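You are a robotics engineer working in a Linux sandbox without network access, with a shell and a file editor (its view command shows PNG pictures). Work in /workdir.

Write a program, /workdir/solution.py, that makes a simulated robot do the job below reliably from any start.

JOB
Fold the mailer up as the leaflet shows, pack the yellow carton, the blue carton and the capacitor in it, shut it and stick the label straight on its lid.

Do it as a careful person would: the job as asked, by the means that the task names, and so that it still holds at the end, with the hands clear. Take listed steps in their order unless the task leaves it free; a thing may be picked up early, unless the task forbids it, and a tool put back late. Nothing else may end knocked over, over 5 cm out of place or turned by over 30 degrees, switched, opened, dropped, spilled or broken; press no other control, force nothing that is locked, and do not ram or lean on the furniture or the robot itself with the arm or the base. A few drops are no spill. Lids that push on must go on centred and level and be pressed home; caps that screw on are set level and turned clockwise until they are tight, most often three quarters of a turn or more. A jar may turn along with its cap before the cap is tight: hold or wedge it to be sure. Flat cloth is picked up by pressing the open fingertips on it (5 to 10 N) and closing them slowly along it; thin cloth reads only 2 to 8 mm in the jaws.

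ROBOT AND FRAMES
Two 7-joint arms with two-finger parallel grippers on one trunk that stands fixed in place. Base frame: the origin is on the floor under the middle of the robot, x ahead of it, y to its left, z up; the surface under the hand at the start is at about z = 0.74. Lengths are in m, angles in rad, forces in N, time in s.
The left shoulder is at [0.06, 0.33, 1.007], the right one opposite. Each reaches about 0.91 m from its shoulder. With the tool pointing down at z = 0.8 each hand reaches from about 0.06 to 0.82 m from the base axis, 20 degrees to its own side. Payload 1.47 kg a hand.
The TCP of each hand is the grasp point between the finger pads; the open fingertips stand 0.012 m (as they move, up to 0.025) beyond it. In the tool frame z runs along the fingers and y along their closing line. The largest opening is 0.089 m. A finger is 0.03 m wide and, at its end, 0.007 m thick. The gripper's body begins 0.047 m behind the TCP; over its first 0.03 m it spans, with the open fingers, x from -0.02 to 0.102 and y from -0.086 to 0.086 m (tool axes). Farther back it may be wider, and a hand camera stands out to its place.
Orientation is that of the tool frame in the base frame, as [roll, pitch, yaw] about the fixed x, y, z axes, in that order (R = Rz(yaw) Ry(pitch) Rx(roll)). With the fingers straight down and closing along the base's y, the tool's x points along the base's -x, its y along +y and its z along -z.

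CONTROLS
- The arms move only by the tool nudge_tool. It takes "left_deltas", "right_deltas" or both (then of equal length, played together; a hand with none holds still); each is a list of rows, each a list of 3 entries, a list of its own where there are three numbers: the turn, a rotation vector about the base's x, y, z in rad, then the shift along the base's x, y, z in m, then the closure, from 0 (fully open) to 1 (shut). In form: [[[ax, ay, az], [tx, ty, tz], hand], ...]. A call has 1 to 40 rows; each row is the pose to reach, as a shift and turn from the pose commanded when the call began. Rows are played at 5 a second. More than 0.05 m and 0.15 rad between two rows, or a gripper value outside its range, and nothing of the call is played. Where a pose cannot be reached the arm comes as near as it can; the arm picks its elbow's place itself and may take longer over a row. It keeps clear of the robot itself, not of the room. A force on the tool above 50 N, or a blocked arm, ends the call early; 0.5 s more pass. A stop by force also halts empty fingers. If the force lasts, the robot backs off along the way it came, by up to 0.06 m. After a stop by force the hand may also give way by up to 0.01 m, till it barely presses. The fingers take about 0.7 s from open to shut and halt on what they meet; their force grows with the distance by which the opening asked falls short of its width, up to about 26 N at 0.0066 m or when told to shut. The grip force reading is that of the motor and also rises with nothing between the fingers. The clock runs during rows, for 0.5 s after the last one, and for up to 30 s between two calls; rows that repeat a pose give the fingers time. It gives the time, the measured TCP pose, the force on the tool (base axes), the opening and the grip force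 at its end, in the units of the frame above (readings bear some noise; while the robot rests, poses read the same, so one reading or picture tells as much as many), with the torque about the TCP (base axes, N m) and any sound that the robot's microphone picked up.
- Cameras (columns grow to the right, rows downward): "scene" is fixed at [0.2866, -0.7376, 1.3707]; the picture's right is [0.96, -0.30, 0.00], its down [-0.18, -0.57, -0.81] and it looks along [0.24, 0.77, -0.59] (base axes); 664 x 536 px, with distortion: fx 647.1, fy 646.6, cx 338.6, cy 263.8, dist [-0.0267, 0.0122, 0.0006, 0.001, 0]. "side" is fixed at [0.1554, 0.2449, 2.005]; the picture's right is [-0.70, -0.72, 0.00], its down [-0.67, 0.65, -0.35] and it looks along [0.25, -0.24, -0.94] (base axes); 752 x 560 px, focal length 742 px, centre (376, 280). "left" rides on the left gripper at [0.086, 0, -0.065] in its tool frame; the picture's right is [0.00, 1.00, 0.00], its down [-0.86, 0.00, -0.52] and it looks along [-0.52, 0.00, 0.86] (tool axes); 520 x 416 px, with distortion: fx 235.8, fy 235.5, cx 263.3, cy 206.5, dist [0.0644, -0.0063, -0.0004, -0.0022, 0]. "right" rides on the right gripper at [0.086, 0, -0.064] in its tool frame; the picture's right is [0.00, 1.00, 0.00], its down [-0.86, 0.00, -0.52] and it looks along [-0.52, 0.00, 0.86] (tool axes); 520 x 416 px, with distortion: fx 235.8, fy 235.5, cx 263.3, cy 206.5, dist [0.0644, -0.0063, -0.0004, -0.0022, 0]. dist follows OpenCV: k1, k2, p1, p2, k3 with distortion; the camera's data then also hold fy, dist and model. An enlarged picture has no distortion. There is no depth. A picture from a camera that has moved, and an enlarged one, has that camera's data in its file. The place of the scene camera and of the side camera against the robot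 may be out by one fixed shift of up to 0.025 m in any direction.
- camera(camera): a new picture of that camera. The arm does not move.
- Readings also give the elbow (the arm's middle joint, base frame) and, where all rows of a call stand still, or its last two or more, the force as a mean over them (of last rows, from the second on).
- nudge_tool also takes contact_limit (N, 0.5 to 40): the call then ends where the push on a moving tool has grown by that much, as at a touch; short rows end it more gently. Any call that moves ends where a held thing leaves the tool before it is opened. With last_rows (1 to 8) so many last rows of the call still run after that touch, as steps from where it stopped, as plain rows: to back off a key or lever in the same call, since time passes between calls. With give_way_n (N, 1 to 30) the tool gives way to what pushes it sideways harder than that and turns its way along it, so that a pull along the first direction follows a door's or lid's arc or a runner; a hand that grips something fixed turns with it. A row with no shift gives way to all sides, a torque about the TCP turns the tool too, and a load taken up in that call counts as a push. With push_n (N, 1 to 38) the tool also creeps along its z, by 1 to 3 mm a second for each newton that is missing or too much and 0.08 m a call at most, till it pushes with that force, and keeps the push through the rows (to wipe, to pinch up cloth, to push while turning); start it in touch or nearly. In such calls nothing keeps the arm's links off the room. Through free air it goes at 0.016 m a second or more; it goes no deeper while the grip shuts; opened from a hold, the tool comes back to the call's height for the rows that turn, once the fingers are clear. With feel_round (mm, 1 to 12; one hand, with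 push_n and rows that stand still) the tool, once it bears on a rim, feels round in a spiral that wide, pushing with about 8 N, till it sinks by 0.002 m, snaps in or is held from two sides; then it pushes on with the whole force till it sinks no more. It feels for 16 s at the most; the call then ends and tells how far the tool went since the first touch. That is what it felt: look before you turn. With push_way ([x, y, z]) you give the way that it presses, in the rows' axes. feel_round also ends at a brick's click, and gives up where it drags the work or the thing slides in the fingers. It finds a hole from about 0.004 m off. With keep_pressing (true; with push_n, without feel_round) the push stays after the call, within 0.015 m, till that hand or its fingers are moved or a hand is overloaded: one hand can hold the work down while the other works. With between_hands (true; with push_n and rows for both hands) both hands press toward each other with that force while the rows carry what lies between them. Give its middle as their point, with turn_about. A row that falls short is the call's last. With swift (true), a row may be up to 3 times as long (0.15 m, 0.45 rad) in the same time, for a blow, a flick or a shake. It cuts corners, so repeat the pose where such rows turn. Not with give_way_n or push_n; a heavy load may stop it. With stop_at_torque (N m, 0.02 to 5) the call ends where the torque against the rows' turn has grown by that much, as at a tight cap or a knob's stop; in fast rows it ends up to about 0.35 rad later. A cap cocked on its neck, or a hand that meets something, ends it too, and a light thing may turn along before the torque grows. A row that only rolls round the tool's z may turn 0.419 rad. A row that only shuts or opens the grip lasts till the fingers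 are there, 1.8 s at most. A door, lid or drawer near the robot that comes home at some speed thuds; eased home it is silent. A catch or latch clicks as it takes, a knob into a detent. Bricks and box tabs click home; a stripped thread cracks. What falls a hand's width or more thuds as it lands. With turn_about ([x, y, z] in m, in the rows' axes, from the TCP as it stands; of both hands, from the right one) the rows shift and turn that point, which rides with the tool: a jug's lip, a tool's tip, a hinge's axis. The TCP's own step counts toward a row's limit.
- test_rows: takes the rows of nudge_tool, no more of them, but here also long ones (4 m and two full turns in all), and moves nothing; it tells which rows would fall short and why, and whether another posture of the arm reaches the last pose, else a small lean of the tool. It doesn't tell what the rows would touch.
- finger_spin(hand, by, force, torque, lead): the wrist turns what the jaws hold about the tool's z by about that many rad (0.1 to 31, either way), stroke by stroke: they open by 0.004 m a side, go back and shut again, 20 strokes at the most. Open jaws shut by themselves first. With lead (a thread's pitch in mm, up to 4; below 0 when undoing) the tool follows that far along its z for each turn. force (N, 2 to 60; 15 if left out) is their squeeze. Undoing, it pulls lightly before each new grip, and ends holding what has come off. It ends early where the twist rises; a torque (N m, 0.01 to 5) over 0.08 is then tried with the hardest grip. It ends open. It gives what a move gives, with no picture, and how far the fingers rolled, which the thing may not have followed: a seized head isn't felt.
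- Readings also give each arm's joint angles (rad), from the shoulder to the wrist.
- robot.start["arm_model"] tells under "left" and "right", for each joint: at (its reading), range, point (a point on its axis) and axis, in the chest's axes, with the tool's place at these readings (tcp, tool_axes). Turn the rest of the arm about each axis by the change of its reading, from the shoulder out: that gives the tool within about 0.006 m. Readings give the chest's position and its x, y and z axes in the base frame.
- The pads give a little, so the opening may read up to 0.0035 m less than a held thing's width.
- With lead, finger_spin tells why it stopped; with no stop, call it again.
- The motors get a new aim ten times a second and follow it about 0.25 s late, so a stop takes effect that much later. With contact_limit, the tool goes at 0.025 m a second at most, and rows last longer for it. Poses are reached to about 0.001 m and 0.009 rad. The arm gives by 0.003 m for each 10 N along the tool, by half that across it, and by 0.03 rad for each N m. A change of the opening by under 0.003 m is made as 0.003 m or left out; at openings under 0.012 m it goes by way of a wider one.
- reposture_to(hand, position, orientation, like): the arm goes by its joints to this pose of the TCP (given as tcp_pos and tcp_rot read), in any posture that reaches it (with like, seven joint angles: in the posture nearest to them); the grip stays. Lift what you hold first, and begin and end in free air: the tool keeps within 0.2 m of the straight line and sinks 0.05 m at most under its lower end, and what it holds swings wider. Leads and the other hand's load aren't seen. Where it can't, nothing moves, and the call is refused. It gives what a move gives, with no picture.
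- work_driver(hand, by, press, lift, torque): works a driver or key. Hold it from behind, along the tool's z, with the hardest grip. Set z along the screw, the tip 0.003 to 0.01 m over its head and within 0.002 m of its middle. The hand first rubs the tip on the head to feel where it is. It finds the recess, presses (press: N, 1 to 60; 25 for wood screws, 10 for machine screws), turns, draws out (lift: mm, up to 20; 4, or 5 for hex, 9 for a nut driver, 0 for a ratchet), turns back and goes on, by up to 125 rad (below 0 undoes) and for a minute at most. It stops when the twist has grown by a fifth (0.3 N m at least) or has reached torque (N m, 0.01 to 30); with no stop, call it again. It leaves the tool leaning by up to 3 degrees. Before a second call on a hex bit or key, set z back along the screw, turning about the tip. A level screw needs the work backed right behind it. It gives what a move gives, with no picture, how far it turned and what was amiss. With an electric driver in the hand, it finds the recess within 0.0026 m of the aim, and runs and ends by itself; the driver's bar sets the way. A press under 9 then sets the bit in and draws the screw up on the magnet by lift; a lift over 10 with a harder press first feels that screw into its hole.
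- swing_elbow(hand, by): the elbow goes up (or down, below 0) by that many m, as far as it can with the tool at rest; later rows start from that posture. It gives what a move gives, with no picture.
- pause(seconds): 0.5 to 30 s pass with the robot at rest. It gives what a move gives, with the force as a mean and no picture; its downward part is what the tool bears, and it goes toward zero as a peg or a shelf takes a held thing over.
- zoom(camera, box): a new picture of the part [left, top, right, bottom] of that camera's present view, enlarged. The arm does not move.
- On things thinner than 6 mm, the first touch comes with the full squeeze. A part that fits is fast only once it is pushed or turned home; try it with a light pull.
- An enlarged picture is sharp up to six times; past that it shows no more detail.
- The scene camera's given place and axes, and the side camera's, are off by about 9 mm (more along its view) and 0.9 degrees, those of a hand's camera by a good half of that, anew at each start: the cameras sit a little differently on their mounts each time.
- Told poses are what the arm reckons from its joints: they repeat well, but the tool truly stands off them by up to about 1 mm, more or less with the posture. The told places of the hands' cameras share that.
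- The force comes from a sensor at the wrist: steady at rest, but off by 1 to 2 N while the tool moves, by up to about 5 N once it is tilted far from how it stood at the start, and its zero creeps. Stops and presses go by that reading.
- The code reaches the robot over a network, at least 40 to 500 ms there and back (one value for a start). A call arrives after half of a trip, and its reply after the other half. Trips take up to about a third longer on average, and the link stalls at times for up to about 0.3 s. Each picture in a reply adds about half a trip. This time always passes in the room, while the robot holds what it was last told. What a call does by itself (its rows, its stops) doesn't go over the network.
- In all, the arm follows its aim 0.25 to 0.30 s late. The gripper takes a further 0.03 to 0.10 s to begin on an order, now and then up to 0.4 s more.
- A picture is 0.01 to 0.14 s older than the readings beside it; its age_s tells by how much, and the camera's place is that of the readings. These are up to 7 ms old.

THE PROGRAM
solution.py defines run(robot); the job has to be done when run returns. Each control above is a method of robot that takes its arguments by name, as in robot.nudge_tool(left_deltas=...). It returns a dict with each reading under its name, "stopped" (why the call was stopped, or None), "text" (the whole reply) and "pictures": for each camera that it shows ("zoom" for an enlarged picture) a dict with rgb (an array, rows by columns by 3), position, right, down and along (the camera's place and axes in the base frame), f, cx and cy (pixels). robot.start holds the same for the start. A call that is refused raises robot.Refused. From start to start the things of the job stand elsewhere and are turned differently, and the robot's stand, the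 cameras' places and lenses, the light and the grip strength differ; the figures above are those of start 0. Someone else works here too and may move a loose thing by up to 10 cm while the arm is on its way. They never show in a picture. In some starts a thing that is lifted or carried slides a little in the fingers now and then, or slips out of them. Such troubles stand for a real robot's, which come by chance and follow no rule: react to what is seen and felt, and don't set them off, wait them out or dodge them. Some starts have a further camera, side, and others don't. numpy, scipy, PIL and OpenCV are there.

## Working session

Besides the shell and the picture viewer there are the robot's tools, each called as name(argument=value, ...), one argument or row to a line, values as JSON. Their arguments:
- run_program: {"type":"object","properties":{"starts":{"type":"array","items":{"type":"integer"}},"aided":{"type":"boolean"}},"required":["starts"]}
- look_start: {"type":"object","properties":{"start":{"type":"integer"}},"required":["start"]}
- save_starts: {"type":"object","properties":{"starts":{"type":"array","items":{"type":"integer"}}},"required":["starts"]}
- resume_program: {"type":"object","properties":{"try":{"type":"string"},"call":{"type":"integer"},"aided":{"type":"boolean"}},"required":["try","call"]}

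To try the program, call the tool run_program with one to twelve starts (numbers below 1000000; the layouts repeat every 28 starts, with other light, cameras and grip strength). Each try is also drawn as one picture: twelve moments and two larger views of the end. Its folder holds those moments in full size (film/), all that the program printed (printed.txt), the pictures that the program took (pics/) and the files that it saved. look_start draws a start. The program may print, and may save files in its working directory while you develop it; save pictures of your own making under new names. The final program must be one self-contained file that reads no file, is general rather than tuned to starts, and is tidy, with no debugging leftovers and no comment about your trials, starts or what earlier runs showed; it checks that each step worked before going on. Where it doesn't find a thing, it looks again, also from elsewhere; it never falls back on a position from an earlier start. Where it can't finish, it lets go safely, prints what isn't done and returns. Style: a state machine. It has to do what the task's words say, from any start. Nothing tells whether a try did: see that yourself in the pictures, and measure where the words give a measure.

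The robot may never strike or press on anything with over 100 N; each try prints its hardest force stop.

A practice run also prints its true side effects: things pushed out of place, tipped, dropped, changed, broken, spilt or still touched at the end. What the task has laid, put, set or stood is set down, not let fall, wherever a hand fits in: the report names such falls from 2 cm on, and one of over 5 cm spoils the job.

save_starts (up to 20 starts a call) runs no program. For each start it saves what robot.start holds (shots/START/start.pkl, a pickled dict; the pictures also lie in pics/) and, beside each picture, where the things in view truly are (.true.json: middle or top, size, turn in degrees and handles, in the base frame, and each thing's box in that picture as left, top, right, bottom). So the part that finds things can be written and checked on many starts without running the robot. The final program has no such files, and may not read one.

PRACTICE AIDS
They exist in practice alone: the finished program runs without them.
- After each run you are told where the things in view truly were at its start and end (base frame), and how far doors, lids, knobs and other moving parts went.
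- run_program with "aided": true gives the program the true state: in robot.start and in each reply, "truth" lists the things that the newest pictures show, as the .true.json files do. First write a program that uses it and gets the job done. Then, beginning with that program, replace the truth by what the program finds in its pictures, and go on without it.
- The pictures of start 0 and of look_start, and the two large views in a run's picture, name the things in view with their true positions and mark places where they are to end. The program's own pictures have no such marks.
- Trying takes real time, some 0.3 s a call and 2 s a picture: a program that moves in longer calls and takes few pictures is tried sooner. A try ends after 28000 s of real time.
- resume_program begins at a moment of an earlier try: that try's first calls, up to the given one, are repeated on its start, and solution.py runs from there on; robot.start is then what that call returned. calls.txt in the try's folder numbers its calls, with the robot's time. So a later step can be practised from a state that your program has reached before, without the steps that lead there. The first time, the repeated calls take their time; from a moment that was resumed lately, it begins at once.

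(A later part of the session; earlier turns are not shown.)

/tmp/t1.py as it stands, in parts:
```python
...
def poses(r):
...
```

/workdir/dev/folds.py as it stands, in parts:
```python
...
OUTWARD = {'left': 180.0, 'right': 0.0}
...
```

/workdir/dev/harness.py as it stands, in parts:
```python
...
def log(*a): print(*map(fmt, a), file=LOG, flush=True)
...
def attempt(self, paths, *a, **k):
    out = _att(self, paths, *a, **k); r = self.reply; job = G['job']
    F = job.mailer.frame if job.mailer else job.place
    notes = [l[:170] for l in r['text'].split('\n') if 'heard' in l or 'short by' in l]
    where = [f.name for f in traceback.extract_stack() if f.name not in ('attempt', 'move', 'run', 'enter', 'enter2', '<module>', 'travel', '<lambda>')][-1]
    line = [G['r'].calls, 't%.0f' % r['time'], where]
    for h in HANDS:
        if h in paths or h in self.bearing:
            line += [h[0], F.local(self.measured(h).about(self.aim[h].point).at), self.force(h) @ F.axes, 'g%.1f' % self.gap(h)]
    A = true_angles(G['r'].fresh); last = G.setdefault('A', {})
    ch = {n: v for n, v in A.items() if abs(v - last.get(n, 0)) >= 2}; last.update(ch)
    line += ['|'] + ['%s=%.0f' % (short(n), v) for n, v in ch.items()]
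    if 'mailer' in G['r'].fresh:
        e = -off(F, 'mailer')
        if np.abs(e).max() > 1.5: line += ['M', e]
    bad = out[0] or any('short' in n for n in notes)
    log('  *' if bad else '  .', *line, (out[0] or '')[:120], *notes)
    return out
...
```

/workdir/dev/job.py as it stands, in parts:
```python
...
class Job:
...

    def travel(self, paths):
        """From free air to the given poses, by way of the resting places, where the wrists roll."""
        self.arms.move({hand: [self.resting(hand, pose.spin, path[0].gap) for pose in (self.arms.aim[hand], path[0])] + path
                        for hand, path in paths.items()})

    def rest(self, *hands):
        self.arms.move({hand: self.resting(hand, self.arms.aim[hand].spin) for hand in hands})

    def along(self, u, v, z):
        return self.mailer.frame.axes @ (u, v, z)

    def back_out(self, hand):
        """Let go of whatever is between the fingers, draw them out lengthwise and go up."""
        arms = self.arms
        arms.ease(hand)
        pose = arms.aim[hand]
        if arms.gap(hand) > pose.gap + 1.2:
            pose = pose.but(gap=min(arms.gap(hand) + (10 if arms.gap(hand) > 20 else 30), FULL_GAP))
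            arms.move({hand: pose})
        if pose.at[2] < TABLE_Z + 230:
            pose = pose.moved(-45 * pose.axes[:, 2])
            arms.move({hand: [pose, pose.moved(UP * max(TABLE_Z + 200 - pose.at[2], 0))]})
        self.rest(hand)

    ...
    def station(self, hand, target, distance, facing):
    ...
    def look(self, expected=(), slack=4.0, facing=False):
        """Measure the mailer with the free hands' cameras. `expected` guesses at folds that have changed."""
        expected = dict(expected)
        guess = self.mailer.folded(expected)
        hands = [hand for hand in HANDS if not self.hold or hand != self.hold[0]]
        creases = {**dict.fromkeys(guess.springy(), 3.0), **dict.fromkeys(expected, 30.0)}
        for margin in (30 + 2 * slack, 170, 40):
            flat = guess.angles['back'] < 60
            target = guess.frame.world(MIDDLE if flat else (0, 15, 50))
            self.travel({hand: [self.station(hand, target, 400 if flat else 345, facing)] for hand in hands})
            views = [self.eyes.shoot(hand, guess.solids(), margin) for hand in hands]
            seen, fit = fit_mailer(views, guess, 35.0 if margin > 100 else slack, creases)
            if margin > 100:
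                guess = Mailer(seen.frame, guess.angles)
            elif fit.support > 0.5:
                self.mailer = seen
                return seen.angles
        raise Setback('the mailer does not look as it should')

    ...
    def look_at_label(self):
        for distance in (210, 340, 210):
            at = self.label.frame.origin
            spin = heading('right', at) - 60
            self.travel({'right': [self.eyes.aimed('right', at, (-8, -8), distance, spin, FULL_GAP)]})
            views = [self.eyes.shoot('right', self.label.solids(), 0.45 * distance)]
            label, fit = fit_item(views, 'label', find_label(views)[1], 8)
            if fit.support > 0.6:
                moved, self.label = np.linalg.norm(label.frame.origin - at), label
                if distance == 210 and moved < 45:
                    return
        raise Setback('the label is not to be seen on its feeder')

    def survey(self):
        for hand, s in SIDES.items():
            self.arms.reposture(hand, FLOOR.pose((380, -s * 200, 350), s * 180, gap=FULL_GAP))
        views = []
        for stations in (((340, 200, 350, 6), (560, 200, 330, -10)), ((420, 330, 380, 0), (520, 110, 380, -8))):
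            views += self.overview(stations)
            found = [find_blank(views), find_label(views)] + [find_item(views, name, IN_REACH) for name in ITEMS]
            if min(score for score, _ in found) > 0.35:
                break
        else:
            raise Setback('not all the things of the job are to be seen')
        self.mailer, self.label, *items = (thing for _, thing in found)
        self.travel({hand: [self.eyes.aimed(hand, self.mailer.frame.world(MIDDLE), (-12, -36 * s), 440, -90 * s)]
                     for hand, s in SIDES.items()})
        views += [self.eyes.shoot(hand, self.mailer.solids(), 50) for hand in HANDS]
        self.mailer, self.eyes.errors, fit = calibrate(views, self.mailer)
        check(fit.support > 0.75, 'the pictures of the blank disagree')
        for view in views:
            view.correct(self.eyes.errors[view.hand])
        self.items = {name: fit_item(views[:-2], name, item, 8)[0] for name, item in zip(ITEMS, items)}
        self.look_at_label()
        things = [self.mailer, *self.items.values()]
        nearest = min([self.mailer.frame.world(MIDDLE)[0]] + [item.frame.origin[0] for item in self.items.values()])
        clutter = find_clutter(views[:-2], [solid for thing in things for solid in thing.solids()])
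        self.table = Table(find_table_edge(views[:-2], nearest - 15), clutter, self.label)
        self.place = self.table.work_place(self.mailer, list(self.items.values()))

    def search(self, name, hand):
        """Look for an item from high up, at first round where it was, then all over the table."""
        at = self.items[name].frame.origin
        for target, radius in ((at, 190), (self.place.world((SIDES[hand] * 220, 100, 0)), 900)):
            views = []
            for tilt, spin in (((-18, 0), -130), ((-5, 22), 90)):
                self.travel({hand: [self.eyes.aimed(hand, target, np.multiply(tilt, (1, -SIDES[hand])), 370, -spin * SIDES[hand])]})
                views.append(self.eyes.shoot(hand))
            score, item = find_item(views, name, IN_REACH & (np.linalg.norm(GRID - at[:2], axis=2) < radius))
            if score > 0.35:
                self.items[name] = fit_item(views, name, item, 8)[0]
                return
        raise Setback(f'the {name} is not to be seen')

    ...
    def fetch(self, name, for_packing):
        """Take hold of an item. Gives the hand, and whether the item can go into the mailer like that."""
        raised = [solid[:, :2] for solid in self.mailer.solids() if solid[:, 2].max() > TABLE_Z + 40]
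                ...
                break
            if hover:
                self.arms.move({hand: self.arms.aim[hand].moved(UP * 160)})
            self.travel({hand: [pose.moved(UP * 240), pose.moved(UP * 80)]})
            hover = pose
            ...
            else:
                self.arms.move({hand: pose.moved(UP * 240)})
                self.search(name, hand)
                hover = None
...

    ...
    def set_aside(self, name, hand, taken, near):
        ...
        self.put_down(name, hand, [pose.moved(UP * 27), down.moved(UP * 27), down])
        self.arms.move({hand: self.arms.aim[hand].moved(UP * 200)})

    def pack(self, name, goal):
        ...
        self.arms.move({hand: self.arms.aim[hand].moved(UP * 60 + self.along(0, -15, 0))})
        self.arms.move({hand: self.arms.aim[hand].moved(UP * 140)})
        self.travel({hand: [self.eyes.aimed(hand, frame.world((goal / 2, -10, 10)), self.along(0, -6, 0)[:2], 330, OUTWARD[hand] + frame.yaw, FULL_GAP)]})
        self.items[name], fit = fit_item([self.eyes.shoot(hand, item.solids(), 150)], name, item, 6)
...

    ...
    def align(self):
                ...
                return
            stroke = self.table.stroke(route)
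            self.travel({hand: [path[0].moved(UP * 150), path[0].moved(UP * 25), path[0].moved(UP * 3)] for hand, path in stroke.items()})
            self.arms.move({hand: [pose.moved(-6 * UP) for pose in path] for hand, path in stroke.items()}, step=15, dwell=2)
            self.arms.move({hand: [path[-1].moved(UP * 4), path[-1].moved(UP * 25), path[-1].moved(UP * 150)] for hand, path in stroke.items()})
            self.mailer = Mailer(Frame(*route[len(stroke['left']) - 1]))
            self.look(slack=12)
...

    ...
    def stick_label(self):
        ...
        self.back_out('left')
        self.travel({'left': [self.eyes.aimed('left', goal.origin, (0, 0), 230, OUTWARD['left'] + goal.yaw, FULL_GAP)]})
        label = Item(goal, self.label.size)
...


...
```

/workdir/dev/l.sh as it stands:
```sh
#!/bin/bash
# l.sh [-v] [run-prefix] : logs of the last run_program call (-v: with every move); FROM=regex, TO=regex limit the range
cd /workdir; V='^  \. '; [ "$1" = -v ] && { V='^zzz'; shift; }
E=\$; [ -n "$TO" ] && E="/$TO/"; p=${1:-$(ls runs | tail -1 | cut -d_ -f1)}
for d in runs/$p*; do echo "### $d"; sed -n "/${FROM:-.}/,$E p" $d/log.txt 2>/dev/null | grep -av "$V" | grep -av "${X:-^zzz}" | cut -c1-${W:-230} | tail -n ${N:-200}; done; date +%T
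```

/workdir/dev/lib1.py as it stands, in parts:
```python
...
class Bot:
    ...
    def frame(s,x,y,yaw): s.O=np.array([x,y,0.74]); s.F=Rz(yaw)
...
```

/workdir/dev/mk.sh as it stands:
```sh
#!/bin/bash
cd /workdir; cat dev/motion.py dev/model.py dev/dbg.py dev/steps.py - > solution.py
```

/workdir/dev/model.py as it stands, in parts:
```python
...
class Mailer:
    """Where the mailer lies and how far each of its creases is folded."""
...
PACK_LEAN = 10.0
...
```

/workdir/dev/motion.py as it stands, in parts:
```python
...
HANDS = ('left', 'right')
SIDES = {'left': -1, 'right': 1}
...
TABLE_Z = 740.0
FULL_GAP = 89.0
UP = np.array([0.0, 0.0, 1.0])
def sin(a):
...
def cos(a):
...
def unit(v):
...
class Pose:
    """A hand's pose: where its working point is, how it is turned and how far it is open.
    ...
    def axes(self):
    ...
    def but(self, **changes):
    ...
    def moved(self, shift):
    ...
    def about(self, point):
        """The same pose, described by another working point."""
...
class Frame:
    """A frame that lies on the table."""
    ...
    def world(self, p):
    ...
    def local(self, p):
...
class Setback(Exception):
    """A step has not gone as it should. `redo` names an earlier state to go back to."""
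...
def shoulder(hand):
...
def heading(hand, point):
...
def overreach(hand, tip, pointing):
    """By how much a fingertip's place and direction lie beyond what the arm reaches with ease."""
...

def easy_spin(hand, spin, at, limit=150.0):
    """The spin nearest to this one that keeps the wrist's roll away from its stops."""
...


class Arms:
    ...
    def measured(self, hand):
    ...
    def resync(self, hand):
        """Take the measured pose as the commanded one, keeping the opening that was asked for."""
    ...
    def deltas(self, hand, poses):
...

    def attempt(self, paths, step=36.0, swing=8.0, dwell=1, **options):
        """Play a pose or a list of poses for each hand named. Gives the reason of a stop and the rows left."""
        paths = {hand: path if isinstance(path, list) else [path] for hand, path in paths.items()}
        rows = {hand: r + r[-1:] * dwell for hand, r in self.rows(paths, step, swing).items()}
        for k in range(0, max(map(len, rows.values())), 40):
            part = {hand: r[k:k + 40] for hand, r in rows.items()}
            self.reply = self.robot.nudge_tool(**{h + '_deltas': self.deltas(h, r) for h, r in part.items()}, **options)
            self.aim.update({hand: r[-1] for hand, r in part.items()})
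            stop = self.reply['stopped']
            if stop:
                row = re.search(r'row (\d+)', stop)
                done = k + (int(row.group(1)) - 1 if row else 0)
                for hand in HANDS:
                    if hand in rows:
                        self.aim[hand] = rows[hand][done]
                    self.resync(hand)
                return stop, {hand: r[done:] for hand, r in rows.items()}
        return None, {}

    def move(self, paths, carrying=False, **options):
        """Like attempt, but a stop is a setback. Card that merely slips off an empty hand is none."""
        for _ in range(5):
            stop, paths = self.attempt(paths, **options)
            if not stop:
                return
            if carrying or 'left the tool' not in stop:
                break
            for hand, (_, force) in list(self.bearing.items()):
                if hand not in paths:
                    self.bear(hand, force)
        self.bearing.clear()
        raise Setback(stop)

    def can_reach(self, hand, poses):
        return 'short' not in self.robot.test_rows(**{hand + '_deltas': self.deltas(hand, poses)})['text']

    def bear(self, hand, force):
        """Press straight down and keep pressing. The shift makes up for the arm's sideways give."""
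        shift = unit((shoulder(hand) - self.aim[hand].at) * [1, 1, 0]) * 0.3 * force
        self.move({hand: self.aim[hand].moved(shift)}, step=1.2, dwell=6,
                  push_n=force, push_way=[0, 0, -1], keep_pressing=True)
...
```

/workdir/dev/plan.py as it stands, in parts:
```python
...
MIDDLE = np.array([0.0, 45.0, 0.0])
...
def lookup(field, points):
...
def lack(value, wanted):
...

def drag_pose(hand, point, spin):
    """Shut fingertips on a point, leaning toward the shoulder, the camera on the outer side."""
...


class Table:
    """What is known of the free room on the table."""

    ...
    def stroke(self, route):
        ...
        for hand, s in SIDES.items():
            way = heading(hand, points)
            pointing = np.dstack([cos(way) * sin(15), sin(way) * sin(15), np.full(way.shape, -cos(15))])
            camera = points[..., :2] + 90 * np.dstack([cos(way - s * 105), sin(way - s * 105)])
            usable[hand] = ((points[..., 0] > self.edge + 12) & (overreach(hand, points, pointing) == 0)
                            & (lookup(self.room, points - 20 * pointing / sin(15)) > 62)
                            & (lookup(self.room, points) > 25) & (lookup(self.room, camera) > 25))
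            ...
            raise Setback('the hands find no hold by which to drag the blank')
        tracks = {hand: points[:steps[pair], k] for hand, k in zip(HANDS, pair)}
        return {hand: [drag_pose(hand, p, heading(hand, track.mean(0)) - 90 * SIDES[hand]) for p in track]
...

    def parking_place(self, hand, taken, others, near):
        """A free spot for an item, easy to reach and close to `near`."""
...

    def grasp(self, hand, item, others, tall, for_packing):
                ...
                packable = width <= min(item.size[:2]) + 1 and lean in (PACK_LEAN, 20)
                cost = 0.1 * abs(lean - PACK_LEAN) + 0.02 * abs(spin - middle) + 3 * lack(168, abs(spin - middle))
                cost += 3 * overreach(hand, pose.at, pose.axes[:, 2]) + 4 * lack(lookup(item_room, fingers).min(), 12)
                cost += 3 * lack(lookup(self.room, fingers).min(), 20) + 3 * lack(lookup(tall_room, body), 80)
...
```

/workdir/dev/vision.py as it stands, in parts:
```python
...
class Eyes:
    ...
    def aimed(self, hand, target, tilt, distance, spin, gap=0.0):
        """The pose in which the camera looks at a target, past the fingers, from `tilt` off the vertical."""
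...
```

```bash
cd /workdir; python3 - <<'E'
s=open('dev/motion.py').read()
a=s.index('    def attempt(self'); b=s.index('    def can_reach')
s=s[:a]+'''    def attempt(self, paths, step=36.0, swing=8.0, dwell=1, **options):
        """Play a pose or a list of poses for each hand named. Gives the reason of a stop and the rows left."""
        paths = {hand: path if isinstance(path, list) else [path] for hand, path in paths.items()}
        rows = {hand: r + r[-1:] * dwell for hand, r in self.rows(paths, step, swing).items()}
        for k in range(0, max(map(len, rows.values())), 40):
            part = {hand: r[k:k + 40] for hand, r in rows.items()}
            self.reply = self.robot.nudge_tool(**{h + '_deltas': self.deltas(h, r) for h, r in part.items()}, **options)
            self.aim.update({hand: r[-1] for hand, r in part.items()})
            stop = self.reply['stopped'] or ' '.join(re.findall(r'.*short by.*', self.reply['text']))
            if stop:
                row = re.search(r'row (\\d+)', stop)
                done = k + (int(row.group(1)) - 1 if row else 0)
                self.aim.update({hand: r[done] for hand, r in rows.items()})
                for hand in HANDS:
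                    if self.reply['stopped'] or hand + ' hand' in stop:
                        self.resync(hand)
                return stop, {hand: r[done + (not self.reply['stopped']):len(r) - dwell] for hand, r in rows.items()}
        return None, {}

    def move(self, paths, carrying=False, leeway=6.0, **options):
        """Like attempt, but a stop is a setback.

        Card that merely slips off an empty hand is none, nor is a row that falls short by less than `leeway`.
        """
        for _ in range(16):
            stop, paths = self.attempt(paths, **options)
            if not stop:
                return
            if self.reply['stopped']:
                if carrying or 'left the tool' not in stop:
                    break
                for hand, (_, force) in list(self.bearing.items()):
                    if hand not in paths:
                        self.bear(hand, force)
            elif any(max(1000 * float(way), 60 * float(angle)) > leeway
                     for way, angle in re.findall(r'short by ([\\d.]+) m and ([\\d.]+) rad', stop)):
                break
            if not all(paths.values()):
                return
        if self.reply['stopped']:
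            self.bearing.clear()
        raise Setback(stop)

'''+s[b:]
s=s.replace('''def easy_spin(''','''def within_reach(hand, pose):
    """The pose, drawn toward the shoulder if the arm would be stretched there."""
    tip = pose.about((0, 0, 0)).at
    inward = unit((shoulder(hand) - tip) * [1, 1, 0])
    return pose.moved(inward * 1.3 * overreach(hand, tip - 15 * inward, pose.axes[:, 2]))


def easy_spin(''')
open('dev/motion.py','w').write(s)
s=open('dev/plan.py').read()
s=s.replace("cost = 0.1 * abs(lean - PACK_LEAN) + 0.02 * abs(spin - middle) + 3 * lack(168, abs(spin - middle))","cost = 0.1 * abs(lean - PACK_LEAN) + 0.02 * abs(spin - middle) + 3 * lack(168, abs(spin - middle))\n                cost += 0.1 * width + 0.03 * np.linalg.norm(pose.at - shoulder(hand))")
open('dev/plan.py','w').write(s)
s=open('dev/job.py').read()
s=s.replace('''    def rest(self, *hands):''','''    def view_from(self, poses):
        self.travel({hand: [within_reach(hand, pose)] for hand, pose in poses.items()}, leeway=60)

    def rest(self, *hands):''')
s=s.replace('''    def travel(self, paths):''','''    def travel(self, paths, **options):''').replace('''                        for hand, path in paths.items()})

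    def view_from''','''                        for hand, path in paths.items()}, **options)

    def view_from''')
s=s.replace("self.travel({hand: [self.station(hand, target, 400 if flat else 345, facing)] for hand in hands})","self.view_from({hand: self.station(hand, target, 400 if flat else 345, facing) for hand in hands})")
s=s.replace("self.travel({'right': [self.eyes.aimed('right', at, (-8, -8), distance, spin, FULL_GAP)]})","self.view_from({'right': self.eyes.aimed('right', at, (-8, -8), distance, spin, FULL_GAP)})")
s=s.replace('''        self.travel({hand: [self.eyes.aimed(hand, self.mailer.frame.world(MIDDLE), (-12, -36 * s), 440, -90 * s)]
                     for hand, s in SIDES.items()})''','''        self.view_from({hand: self.eyes.aimed(hand, self.mailer.frame.world(MIDDLE), (-12, -36 * s), 440, -90 * s)
                        for hand, s in SIDES.items()})''')
s=s.replace("self.travel({hand: [self.eyes.aimed(hand, target, np.multiply(tilt, (1, -SIDES[hand])), 370, -spin * SIDES[hand])]})","self.view_from({hand: self.eyes.aimed(hand, target, np.multiply(tilt, (1, -SIDES[hand])), 370, -spin * SIDES[hand])})")
s=s.replace("self.travel({hand: [self.eyes.aimed(hand, frame.world((goal / 2, -10, 10)), self.along(0, -6, 0)[:2], 330, OUTWARD[hand] + frame.yaw, FULL_GAP)]})","self.view_from({hand: self.eyes.aimed(hand, frame.world((goal / 2, -10, 10)), self.along(0, -6, 0)[:2], 330,\n                                              OUTWARD[hand] + frame.yaw, FULL_GAP)})")
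s=s.replace("self.travel({'left': [self.eyes.aimed('left', goal.origin, (0, 0), 230, OUTWARD['left'] + goal.yaw, FULL_GAP)]})","self.view_from({'left': self.eyes.aimed('left', goal.origin, (0, 0), 230, OUTWARD['left'] + goal.yaw, FULL_GAP)})")
s=s.replace('''            if hover:
                self.arms.move({hand: self.arms.aim[hand].moved(UP * 160)})
            self.travel({hand: [pose.moved(UP * 240), pose.moved(UP * 80)]})''','''            if hover:
                self.rise(hand)
            self.travel({hand: [within_reach(hand, pose.moved(UP * 235)), pose.moved(UP * 80)]}, leeway=25)''')
s=s.replace('''                self.arms.move({hand: pose.moved(UP * 240)})
                self.search''','''                self.rise(hand)
                self.search''')
s=s.replace("        self.arms.move({hand: self.arms.aim[hand].moved(UP * 200)})\n","        self.rise(hand)\n")
s=s.replace("        self.arms.move({hand: self.arms.aim[hand].moved(UP * 140)})\n","        self.rise(hand)\n")
s=s.replace('''    def along(self''','''    def rise(self, hand):
        pose = self.arms.aim[hand]
        self.arms.move({hand: within_reach(hand, pose.moved(UP * max(TABLE_Z + 240 - pose.at[2], 0)))}, leeway=40)

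    def along(self''')
s=s.replace('''            pose = pose.moved(-45 * pose.axes[:, 2])
            arms.move({hand: [pose, pose.moved(UP * max(TABLE_Z + 200 - pose.at[2], 0))]})
''','''            arms.move({hand: pose.moved(-45 * pose.axes[:, 2])}, leeway=20)
            self.rise(hand)
''')
s=s.replace("[path[0].moved(UP * 150), path[0].moved(UP * 25), path[0].moved(UP * 3)]","[within_reach(hand, path[0].moved(UP * 150)), path[0].moved(UP * 25), path[0].moved(UP * 3)]")
s=s.replace("path[-1].moved(UP * 25), path[-1].moved(UP * 150)]","path[-1].moved(UP * 25), within_reach(hand, path[-1].moved(UP * 150))]")
open('dev/job.py','w').write(s)
E
sed -i "s/notes = \[l\[:170\] for l in r\['text'\].split('\\\\n') if 'heard' in l or 'short by' in l\]/notes = [l[:170] for l in r['text'].split('\\\\n') if 'heard' in l]/; s/(out\[0\] or '')\[:120\]/(out[0] or '').replace('out of reach, approached as far as the arm can','').replace('; the commanded pose is now the measured one','')[:150]/" dev/harness.py; grep -n "notes =" dev/harness.py; ls runs/051_start0/*.pkl | head -20; dev/build.py stop=right\ ears resume=runs/051_start0/state_align_15.pkl; sed -n 15p runs/051_start0/calls.txt
```

```text
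74:    notes = [l[:170] for l in r['text'].split('\n') if 'heard' in l]
runs/051_start0/d0013_item.pkl
runs/051_start0/d0013_survey.pkl
runs/051_start0/d0015_item.pkl
runs/051_start0/d0017_item.pkl
runs/051_start0/d0026_item.pkl
runs/051_start0/state_align_15.pkl
runs/051_start0/state_survey_2.pkl
1715 lines
15 18.2 s zoom
```

resume_program(
  try="runs/051_start0",
  call=15,
  aided=true,
)

```text
start 0: the program ran to its end; ended at 60 s after 20 calls; force stops 1, the hardest at 50 N; side effects: sp box right inner is still touched; sp box left inner is still touched; picture: runs/052_start0/film.png
truly, at the start (base frame, m): mailer middle [0.451, -0.114, 0.741], turned -101.0 degrees; yellow carton middle [0.436, 0.207, 0.749], turned 130.0 degrees; mailer inside top [0.455, -0.114, 0.743], turned -101.0 degrees; blue carton middle [0.682, 0.219, 0.748], turned -104.0 degrees; capacitor middle [0.576, 0.058, 0.749], turned -76.0 degrees; label middle [0.56, -0.348, 0.816], turned -121.0 degrees; mailer left inner wall middle [0.485, 0.063, 0.741], turned to -0.0 degrees (shut 90.0, open 0.0); mailer left wall top middle [0.479, 0.032, 0.741], turned to -0.0 degrees (shut 90.0, open 0.0); mailer left front ear middle [0.393, 0.005, 0.741], turned to -0.0 degrees (shut 90.0, open 0.0); mailer left outer wall middle [0.473, 0.0, 0.741], turned to -0.0 degrees (shut 90.0, open 0.0); mailer right outer wall middle [0.429, -0.227, 0.741], turned to -0.0 degrees (shut 90.0, open 0.0); mailer right wall top middle [0.423, -0.259, 0.741], turned to -0.0 degrees (shut 90.0, open 0.0); mailer right front ear middle [0.353, -0.201, 0.741], turned to -0.0 degrees (shut 90.0, open 0.0); mailer right inner wall middle [0.416, -0.291, 0.741], turned to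 -0.0 degrees (shut 90.0, open 0.0); mailer right back ear middle [0.509, -0.232, 0.741], turned to 0.0 degrees (shut 90.0, open 0.0); mailer left back ear middle [0.549, -0.026, 0.741], turned to 0.0 degrees (shut 90.0, open 0.0)
truly, at the end (base frame, m): mailer middle [0.457, -0.101, 0.742], turned -100.0 degrees; yellow carton middle [0.38, 0.219, 0.749], turned 130.0 degrees; mailer inside top [0.461, -0.102, 0.743], turned -100.0 degrees; blue carton middle [0.682, 0.219, 0.748], turned -104.0 degrees; capacitor middle [0.603, 0.147, 0.749], turned -77.0 degrees; label middle [0.56, -0.348, 0.816], turned -121.0 degrees; mailer left inner wall middle [0.49, 0.077, 0.741], turned to 0.2 degrees (shut 90.0, open 0.0); mailer right inner wall middle [0.425, -0.278, 0.741], turned to 0.6 degrees (shut 90.0, open 0.0); mailer left wall top middle [0.484, 0.045, 0.742], turned to -0.2 degrees (shut 90.0, open 0.0); mailer right wall top middle [0.431, -0.247, 0.742], turned to -0.6 degrees (shut 90.0, open 0.0); mailer left outer wall middle [0.478, 0.013, 0.742], turned to 0.0 degrees (shut 90.0, open 0.0); mailer right outer wall middle [0.437, -0.214, 0.742], turned to 0.0 degrees (shut 90.0, open 0.0); mailer right front ear middle [0.36, -0.19, 0.742], turned to 0.0 degrees (shut 90.0, open 0.0); mailer left back ear middle [0.555, -0.012, 0.742], turned to 0.0 degrees (shut 90.0, open 0.0); mailer left front ear middle [0.398, 0.017, 0.742], turned to 0.0 degrees (shut 90.0, open 0.0); mailer right back ear middle [0.517, -0.218, 0.742], turned to 0.0 degrees (shut 90.0, open 0.0)
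truly, parts that move: mailer left inner wall turns from 90 (shut) to 0 (open) degrees: -0 at the start, -0 to 0.2 on the way, 0.2 at the end; mailer left wall top turns from 90 (shut) to 0 (open) degrees: -0 at the start, -0.2 to -0 on the way, -0.2 at the end; mailer left front ear turns from 90 (shut) to 0 (open) degrees: -0 at the start, -0 to -0 on the way, 0 at the end; mailer left outer wall turns from 90 (shut) to 0 (open) degrees: -0 at the start, -0 to -0 on the way, 0 at the end; mailer right outer wall turns from 90 (shut) to 0 (open) degrees: -0 at the start, -0 to -0 on the way, 0 at the end; mailer right wall top turns from 90 (shut) to 0 (open) degrees: -0 at the start, -0.6 to -0 on the way, -0.6 at the end; mailer right front ear turns from 90 (shut) to 0 (open) degrees: -0 at the start, -0 to -0 on the way, 0 at the end; mailer right inner wall turns from 90 (shut) to 0 (open) degrees: -0 at the start, -0 to 0.6 on the way, 0.6 at the end
align: stopped in row 5 (right hand): the force on the tool passed its limit at 50 N (the readings are from af
```

```bash
cd /workdir; X='put_down\|fetch' dev/l.sh -v
```

```text
### runs/052_start0
== align call 15 t18 real0 place [464,-20,-94] edge 332.00
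  item 17 yell sup 0.94 err [0.4,1,0.1]
  . 24 t36 rise l [-313.4,-132.1,239.2] [0,0,-0.5] g44.0 | 
  item 26 capa sup 0.96 err [0.2,-1.3,-0]
  . 33 t52 rise l [-286.3,101.2,240] [0,-0.1,-0.2] g38.0 | 
  . 34 t58 align l [-181.4,19.8,5.5] [0.2,-0.2,-0.4] g0.0 r [182.3,-20.1,5.9] [0.6,-0.2,0.2] g0.0 | 
  * 35 t60 align l [-196.4,17.6,3.9] [2.2,-1,2.9] g0.0 r [168.1,-13.2,3.6] [0,-1.7,5.1] g0.0 | M [-13.7,4.9,1.1] stopped in row 5 (right hand): the force on the tool passed its limit at 50 N (the readings are from after the stop)
!! align: stopped in row 5 (right hand): the force on the tool passed its limit at 50 N (the readings are from after the stop); the commanded pose is now the measured one
== end call 35 t60 real40
13:43:53
```

```bash
cd /workdir; cat > /tmp/p.py <<'E'
def align(self):
    a=self.arms; F=self.mailer.frame
    for h in HANDS: a.aim[h]=a.measured(h).but(gap=0)
    route = self.table.route(F, self.place, [])
    stroke=self.table.stroke(route); log([ (h,F.local(p[0].at),p[0].spin,p[0].lean,F.local(p[-1].at),len(p)) for h,p in stroke.items()])
    def J(): log('      j',*[np.degrees(a.reply[h+'_joint angles']) for h in HANDS], *[np.array(a.reply[h+'_torque'])*100 for h in HANDS])
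    J()
    for dz in (0,-3,-6):
        a.attempt({h:p[0].moved(dz*UP) for h,p in stroke.items()},dwell=2)
    J()
    for k in range(1,8):
        a.attempt({h:p[k].moved(-6*UP) for h,p in stroke.items()},dwell=2); J()
    raise Halt
Job.align=align
G0=34
_u=unpack_state
def unpack_state(S,r):
    j=_u(S,r); r.calls=G0; j.arms.reply=r.start; return j
E
dev/build.py resume=runs/051_start0/state_align_15.pkl patch=/tmp/p.py
```

```text
1733 lines
```

resume_program(
  try="runs/052_start0",
  call=34,
  aided=true,
)

```text
start 0: the program ran to its end; ended at 72 s after 10 calls; force stops 1, the hardest at 50 N; side effects: sp box right inner is still touched; sp box left inner is still touched; picture: runs/053_start0/film.png
truly, at the start (base frame, m): mailer middle [0.451, -0.114, 0.741], turned -101.0 degrees; yellow carton middle [0.436, 0.207, 0.749], turned 130.0 degrees; mailer inside top [0.455, -0.114, 0.743], turned -101.0 degrees; blue carton middle [0.682, 0.219, 0.748], turned -104.0 degrees; capacitor middle [0.576, 0.058, 0.749], turned -76.0 degrees; label middle [0.56, -0.348, 0.816], turned -121.0 degrees; mailer left inner wall middle [0.485, 0.063, 0.741], turned to -0.0 degrees (shut 90.0, open 0.0); mailer left wall top middle [0.479, 0.032, 0.741], turned to -0.0 degrees (shut 90.0, open 0.0); mailer left front ear middle [0.393, 0.005, 0.741], turned to -0.0 degrees (shut 90.0, open 0.0); mailer left outer wall middle [0.473, 0.0, 0.741], turned to -0.0 degrees (shut 90.0, open 0.0); mailer right outer wall middle [0.429, -0.227, 0.741], turned to -0.0 degrees (shut 90.0, open 0.0); mailer right wall top middle [0.423, -0.259, 0.741], turned to -0.0 degrees (shut 90.0, open 0.0); mailer right front ear middle [0.353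, -0.201, 0.741], turned to -0.0 degrees (shut 90.0, open 0.0); mailer right inner wall middle [0.416, -0.291, 0.741], turned to -0.0 degrees (shut 90.0, open 0.0); mailer right back ear middle [0.509, -0.232, 0.741], turned to 0.0 degrees (shut 90.0, open 0.0); mailer left back ear middle [0.549, -0.026, 0.741], turned to 0.0 degrees (shut 90.0, open 0.0)
truly, at the end (base frame, m): mailer middle [0.466, -0.066, 0.742], turned -98.0 degrees; yellow carton middle [0.38, 0.219, 0.749], turned 130.0 degrees; mailer inside top [0.47, -0.067, 0.743], turned -98.0 degrees; blue carton middle [0.682, 0.219, 0.748], turned -104.0 degrees; capacitor middle [0.603, 0.147, 0.749], turned -77.0 degrees; label middle [0.56, -0.348, 0.816], turned -121.0 degrees; mailer left inner wall middle [0.49, 0.113, 0.741], turned to 0.1 degrees (shut 90.0, open 0.0); mailer right inner wall middle [0.442, -0.245, 0.741], turned to 0.4 degrees (shut 90.0, open 0.0); mailer right wall top middle [0.446, -0.213, 0.741], turned to -0.4 degrees (shut 90.0, open 0.0); mailer left wall top middle [0.485, 0.081, 0.742], turned to -0.1 degrees (shut 90.0, open 0.0); mailer right outer wall middle [0.451, -0.181, 0.742], turned to 0.0 degrees (shut 90.0, open 0.0); mailer left outer wall middle [0.481, 0.048, 0.742], turned to 0.0 degrees (shut 90.0, open 0.0); mailer right front ear middle [0.373, -0.16, 0.742], turned to 0.0 degrees (shut 90.0, open 0.0); mailer left back ear middle [0.559, 0.027, 0.742], turned to 0.0 degrees (shut 90.0, open 0.0); mailer left front ear middle [0.401, 0.048, 0.742], turned to 0.0 degrees (shut 90.0, open 0.0); mailer right back ear middle [0.531, -0.181, 0.742], turned to 0.0 degrees (shut 90.0, open 0.0)
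truly, parts that move: mailer left inner wall turns from 90 (shut) to 0 (open) degrees: -0 at the start, -0 to 0.2 on the way, 0.1 at the end; mailer left wall top turns from 90 (shut) to 0 (open) degrees: -0 at the start, -0.2 to -0 on the way, -0.1 at the end; mailer left front ear turns from 90 (shut) to 0 (open) degrees: -0 at the start, -0 to -0 on the way, 0 at the end; mailer left outer wall turns from 90 (shut) to 0 (open) degrees: -0 at the start, -0.1 to -0 on the way, 0 at the end; mailer right outer wall turns from 90 (shut) to 0 (open) degrees: -0 at the start, -0.1 to -0 on the way, 0 at the end; mailer right wall top turns from 90 (shut) to 0 (open) degrees: -0 at the start, -1.1 to -0 on the way, -0.4 at the end; mailer right front ear turns from 90 (shut) to 0 (open) degrees: -0 at the start, -0 to -0 on the way, 0 at the end; mailer right inner wall turns from 90 (shut) to 0 (open) degrees: -0 at the start, -0 to 1.1 on the way, 0.4 at the end
```

```bash
cd /workdir; W=330 dev/l.sh -v
```

```text
### runs/053_start0
== align call 34 t58 real0 place [464,-20,-94] edge 332.00
[('left', array([-182.,   20.,    3.]), 63.54830811448512, array([-13.42965373,   6.68164655]), array([-277.73051908,   -6.48449203,    3.        ]), 12), ('right', array([182., -20.,   3.]), -76.39183631168632, array([-14.5789123 ,  -3.52920898]), array([88.42640687, -1.47394558,  3.        ]), 12)]
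      j [10.2,22.9,18.3,131,-31.2,13.9,119.5] [11.4,-2.4,3.3,167.5,34.7,-0.4,56.4] [2,-6,2] [8,-3,3]
  . 35 t60 align l [-182,20,3.9] [1,-0.5,2.1] g0.0 r [182.3,-20.6,3.7] [0.4,-1,2.8] g0.0 | 
  . 36 t61 align l [-182,20,3.4] [-0.5,-2.6,7.2] g0.0 r [182.4,-20.3,3.1] [0.4,-4.6,14.6] g0.0 | 
  . 37 t63 align l [-181.8,20,3] [-1.4,-4.3,11.5] g0.0 r [182.3,-20.3,2.8] [1,-8.7,26.2] g0.0 | 
      j [10.8,23.3,17.5,130.9,-31.9,13.3,120] [13.8,-1,2.4,166.6,41.4,-1,51] [12,7,3] [14,7,4]
  . 38 t64 align l [-187.8,19.9,3.4] [3.3,-0.5,8.8] g0.0 r [177.8,-17.3,2.6] [10.5,-6.8,31.2] g0.0 | M [-4.4,3.5,0.1] 
      j [9.4,23,18,131.8,-31.5,12.4,118.4] [14.9,-0.4,1.4,166.4,38.1,-1.7,54.6] [2,0,3] [-5,6,7]
  . 39 t65 align l [-196.2,18.6,3.3] [3.5,2,7.9] g0.0 r [170.6,-14,2.7] [11.5,-5.1,29.9] g0.0 | M [-11.6,4.3,1.1] 
      j [8.4,22.4,17.9,132.8,-31.4,11.6,117.6] [17.1,0.2,-1,166,32.2,-2,60.4] [-1,-5,3] [-8,2,6]
  . 40 t66 align l [-204.7,16.1,3.4] [3.9,1.6,8] g0.0 r [162.6,-11.4,2.7] [11.6,-4.1,28.7] g0.0 | M [-19.7,5.2,2.1] 
      j [7.1,21.8,18.2,133.9,-31,11,116.2] [20.6,0.7,-4.7,165.6,26.3,-2.1,66.2] [3,-12,7] [-13,-2,6]
  . 41 t68 align l [-213.8,14.1,3.4] [3.9,1.7,8.6] g0.0 r [153.3,-8.9,2.8] [11.5,-3,27.9] g0.0 | M [-27.9,5.9,2.1] 
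      j [5.7,21.2,18.5,135,-30.6,10.4,114.9] [25.8,1.4,-10.1,165,20.1,-2,72.4] [-2,-2,3] [-6,0,7]
  . 42 t69 align l [-223,11.1,3.2] [3.3,1.2,9.2] g0.0 r [145.5,-6.7,2.7] [12.1,-3.3,28.5] g0.0 | M [-35,7.4,3.1] 
      j [4.4,20.6,18.7,136.2,-30.3,9.9,113.6] [30.4,2.1,-14.4,164.1,16.3,-1.7,76.4] [-4,-8,1] [-19,9,5]
  . 43 t70 align l [-231.8,9.5,3.3] [3.3,1.2,9.1] g0.0 r [137,-4.7,2.8] [12.8,-2.3,28] g0.0 | M [-43.2,8.3,3.1] 
      j [2.9,20.1,19,137.1,-29.8,9.4,112.3] [34.7,2.8,-18.1,163.3,13.7,-1.4,79.8] [-3,-16,3] [-16,0,7]
  * 44 t72 align l [-238.5,8.4,4] [2.7,2,9.5] g0.0 r [130.4,-2.8,3.4] [14.1,-4.9,31.8] g0.0 | M [-49.5,9.5,3.1] stopped in row 3 (right hand): the force on the tool passed its limit at 50 N (the readings are from after the stop)
      j [1.8,19.5,19.5,137.8,-29.2,9.1,110.9] [37.5,3.1,-20.6,162.6,11.2,-0.9,82.4] [3,-2,1] [7,1,6]
== end call 44 t72 real25
13:46:13
```

```bash
cd /workdir; python3 - <<'E'
s=open('dev/plan.py').read()
a=s.index('def drag_pose'); b=s.index('class Table')
s=s[:a]+'''def drag_lean(hand, points):
    """How far a dragging hand leans toward its shoulder: far out for reach, close by not at all, to keep the wrist bent."""
    return np.clip((np.linalg.norm((points - shoulder(hand))[..., :2], axis=-1) - 440) / 9, -6, 22)


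'''+s[b:]
s=s.replace('''            way = heading(hand, points)
            pointing = np.dstack([cos(way) * sin(15), sin(way) * sin(15), np.full(way.shape, -cos(15))])
''','''            way, lean = heading(hand, points), drag_lean(hand, points)
            pointing = np.dstack([cos(way) * sin(lean), sin(way) * sin(lean), -cos(lean)])
''').replace("lookup(self.room, points - 20 * pointing / sin(15)) > 62","lookup(self.room, points - 75 * pointing) > 62")
a=s.index('        tracks = {hand'); b=s.index('    def parking_place')
s=s[:a]+'''        stroke = {}
        for hand, k in zip(HANDS, pair):
            track = points[:steps[pair], k]
            way, lean = heading(hand, track.mean(0)), drag_lean(hand, track)
            stroke[hand] = [Pose(p, way - 90 * SIDES[hand], (-a * cos(way), -a * sin(way))) for p, a in zip(track, lean)]
        return stroke

'''+s[b:]
open('dev/plan.py','w').write(s)
s=open('dev/job.py').read()
a=s.index('            stroke = self.table.stroke(route)'); b=s.index("            self.mailer = Mailer(Frame(*route")
s=s[:a]+'''            stroke = self.table.stroke(route)
            self.drag(stroke)
'''+s[b:]
s=s.replace('''    def align(self):''','''    def drag(self, stroke):
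        arms = self.arms
        self.travel({hand: [within_reach(hand, path[0].moved(UP * 150)), path[0].moved(UP * 25), path[0].moved(UP * 3)]
                     for hand, path in stroke.items()})
        arms.move({hand: [pose.moved(UP * 3) for pose in path[:1] * 6 + path] for hand, path in stroke.items()},
                  step=20, dwell=2, push_n=9, push_way=[0, 0, -1])
        arms.move({hand: [path[-1].moved(UP * 14), path[-1].moved(UP * 35)] for hand, path in stroke.items()})
        for hand in HANDS:
            arms.resync(hand)
        arms.move({hand: within_reach(hand, path[-1].moved(UP * 150)) for hand, path in stroke.items()})

    def align(self):''')
open('dev/job.py','w').write(s)
E
cat > /tmp/p.py <<'E'
_u=unpack_state
def unpack_state(S,r):
    j=_u(S,r); r.calls=33; j.arms.reply=r.start
    for h in HANDS: j.arms.aim[h]=j.arms.measured(h)
    j.items['yellow carton'].frame=Frame(380,219,130); j.items['capacitor'].frame=Frame(603,147,-77)
    return j
E
dev/build.py resume=runs/051_start0/state_align_15.pkl patch=/tmp/p.py stop=right\ ears
```

```text
1733 lines
```

resume_program(
  try="runs/052_start0",
  call=33,
  aided=true,
)

```text
start 0: the program ran to its end; ended at 222 s after 55 calls; force stops 0; side effects: none; picture: runs/054_start0/film.png
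truly, at the start (base frame, m): mailer middle [0.451, -0.114, 0.741], turned -101.0 degrees; yellow carton middle [0.436, 0.207, 0.749], turned 130.0 degrees; mailer inside top [0.455, -0.114, 0.743], turned -101.0 degrees; blue carton middle [0.682, 0.219, 0.748], turned -104.0 degrees; capacitor middle [0.576, 0.058, 0.749], turned -76.0 degrees; label middle [0.56, -0.348, 0.816], turned -121.0 degrees; mailer left inner wall middle [0.485, 0.063, 0.741], turned to -0.0 degrees (shut 90.0, open 0.0); mailer left wall top middle [0.479, 0.032, 0.741], turned to -0.0 degrees (shut 90.0, open 0.0); mailer left front ear middle [0.393, 0.005, 0.741], turned to -0.0 degrees (shut 90.0, open 0.0); mailer left outer wall middle [0.473, 0.0, 0.741], turned to -0.0 degrees (shut 90.0, open 0.0); mailer right outer wall middle [0.429, -0.227, 0.741], turned to -0.0 degrees (shut 90.0, open 0.0); mailer right wall top middle [0.423, -0.259, 0.741], turned to -0.0 degrees (shut 90.0, open 0.0); mailer right front ear middle [0.353, -0.201, 0.741], turned to -0.0 degrees (shut 90.0, open 0.0); mailer right inner wall middle [0.416, -0.291, 0.741], turned to -0.0 degrees (shut 90.0, open 0.0); mailer right back ear middle [0.509, -0.232, 0.741], turned to 0.0 degrees (shut 90.0, open 0.0); mailer left back ear middle [0.549, -0.026, 0.741], turned to 0.0 degrees (shut 90.0, open 0.0)
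truly, at the end (base frame, m): mailer middle [0.471, -0.026, 0.742], turned -98.0 degrees; yellow carton middle [0.38, 0.219, 0.749], turned 130.0 degrees; mailer inside top [0.475, -0.027, 0.743], turned -98.0 degrees; blue carton middle [0.682, 0.219, 0.748], turned -104.0 degrees; capacitor middle [0.605, 0.148, 0.749], turned -76.0 degrees; label middle [0.56, -0.348, 0.816], turned -121.0 degrees; mailer tuck flap middle [0.534, -0.035, 0.926], turned to 0.7 degrees (shut 90.0, open 0.0); mailer right lid wing middle [0.516, -0.129, 0.85], turned to 0.3 degrees (shut 90.0, open 0.0); mailer left lid wing middle [0.544, 0.061, 0.85], turned to 0.1 degrees (shut 90.0, open 0.0); mailer lid middle [0.53, -0.034, 0.85], turned to 1.3 degrees (shut 90.0, open 0.0); mailer left front ear middle [0.431, 0.086, 0.769], turned to -0.9 degrees (shut 90.0, open 0.0); mailer right front ear middle [0.401, -0.122, 0.769], turned to -0.9 degrees (shut 90.0, open 0.0); mailer right back ear middle [0.513, -0.138, 0.769], turned to -10.3 degrees (shut 90.0, open 0.0); mailer front wall middle [0.416, -0.018, 0.77], turned to 81.5 degrees (shut 90.0, open 0.0); mailer left back ear middle [0.543, 0.069, 0.769], turned to -10.3 degrees (shut 90.0, open 0.0); mailer right outer wall middle [0.455, -0.14, 0.742], turned to 0.0 degrees (shut 90.0, open 0.0)
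truly, parts that move: mailer left inner wall turns from 90 (shut) to 0 (open) degrees: -0 at the start, -0 to 0.2 on the way, 0.1 at the end; mailer left wall top turns from 90 (shut) to 0 (open) degrees: -0 at the start, -0.2 to -0 on the way, -0 at the end; mailer left front ear turns from 90 (shut) to 0 (open) degrees: -0 at the start, -6.3 to -0 on the way, -0.9 at the end; mailer left outer wall turns from 90 (shut) to 0 (open) degrees: -0 at the start, -0 to 2.8 on the way, 0 at the end; mailer right outer wall turns from 90 (shut) to 0 (open) degrees: -0 at the start, -0 to 4.1 on the way, 0 at the end; mailer right wall top turns from 90 (shut) to 0 (open) degrees: -0 at the start, -1.1 to -0 on the way, -0.3 at the end; mailer right front ear turns from 90 (shut) to 0 (open) degrees: -0 at the start, -6.3 to 2.7 on the way, -0.9 at the end; mailer right inner wall turns from 90 (shut) to 0 (open) degrees: -0 at the start, -0 to 1.2 on the way, 0.3 at the end
```

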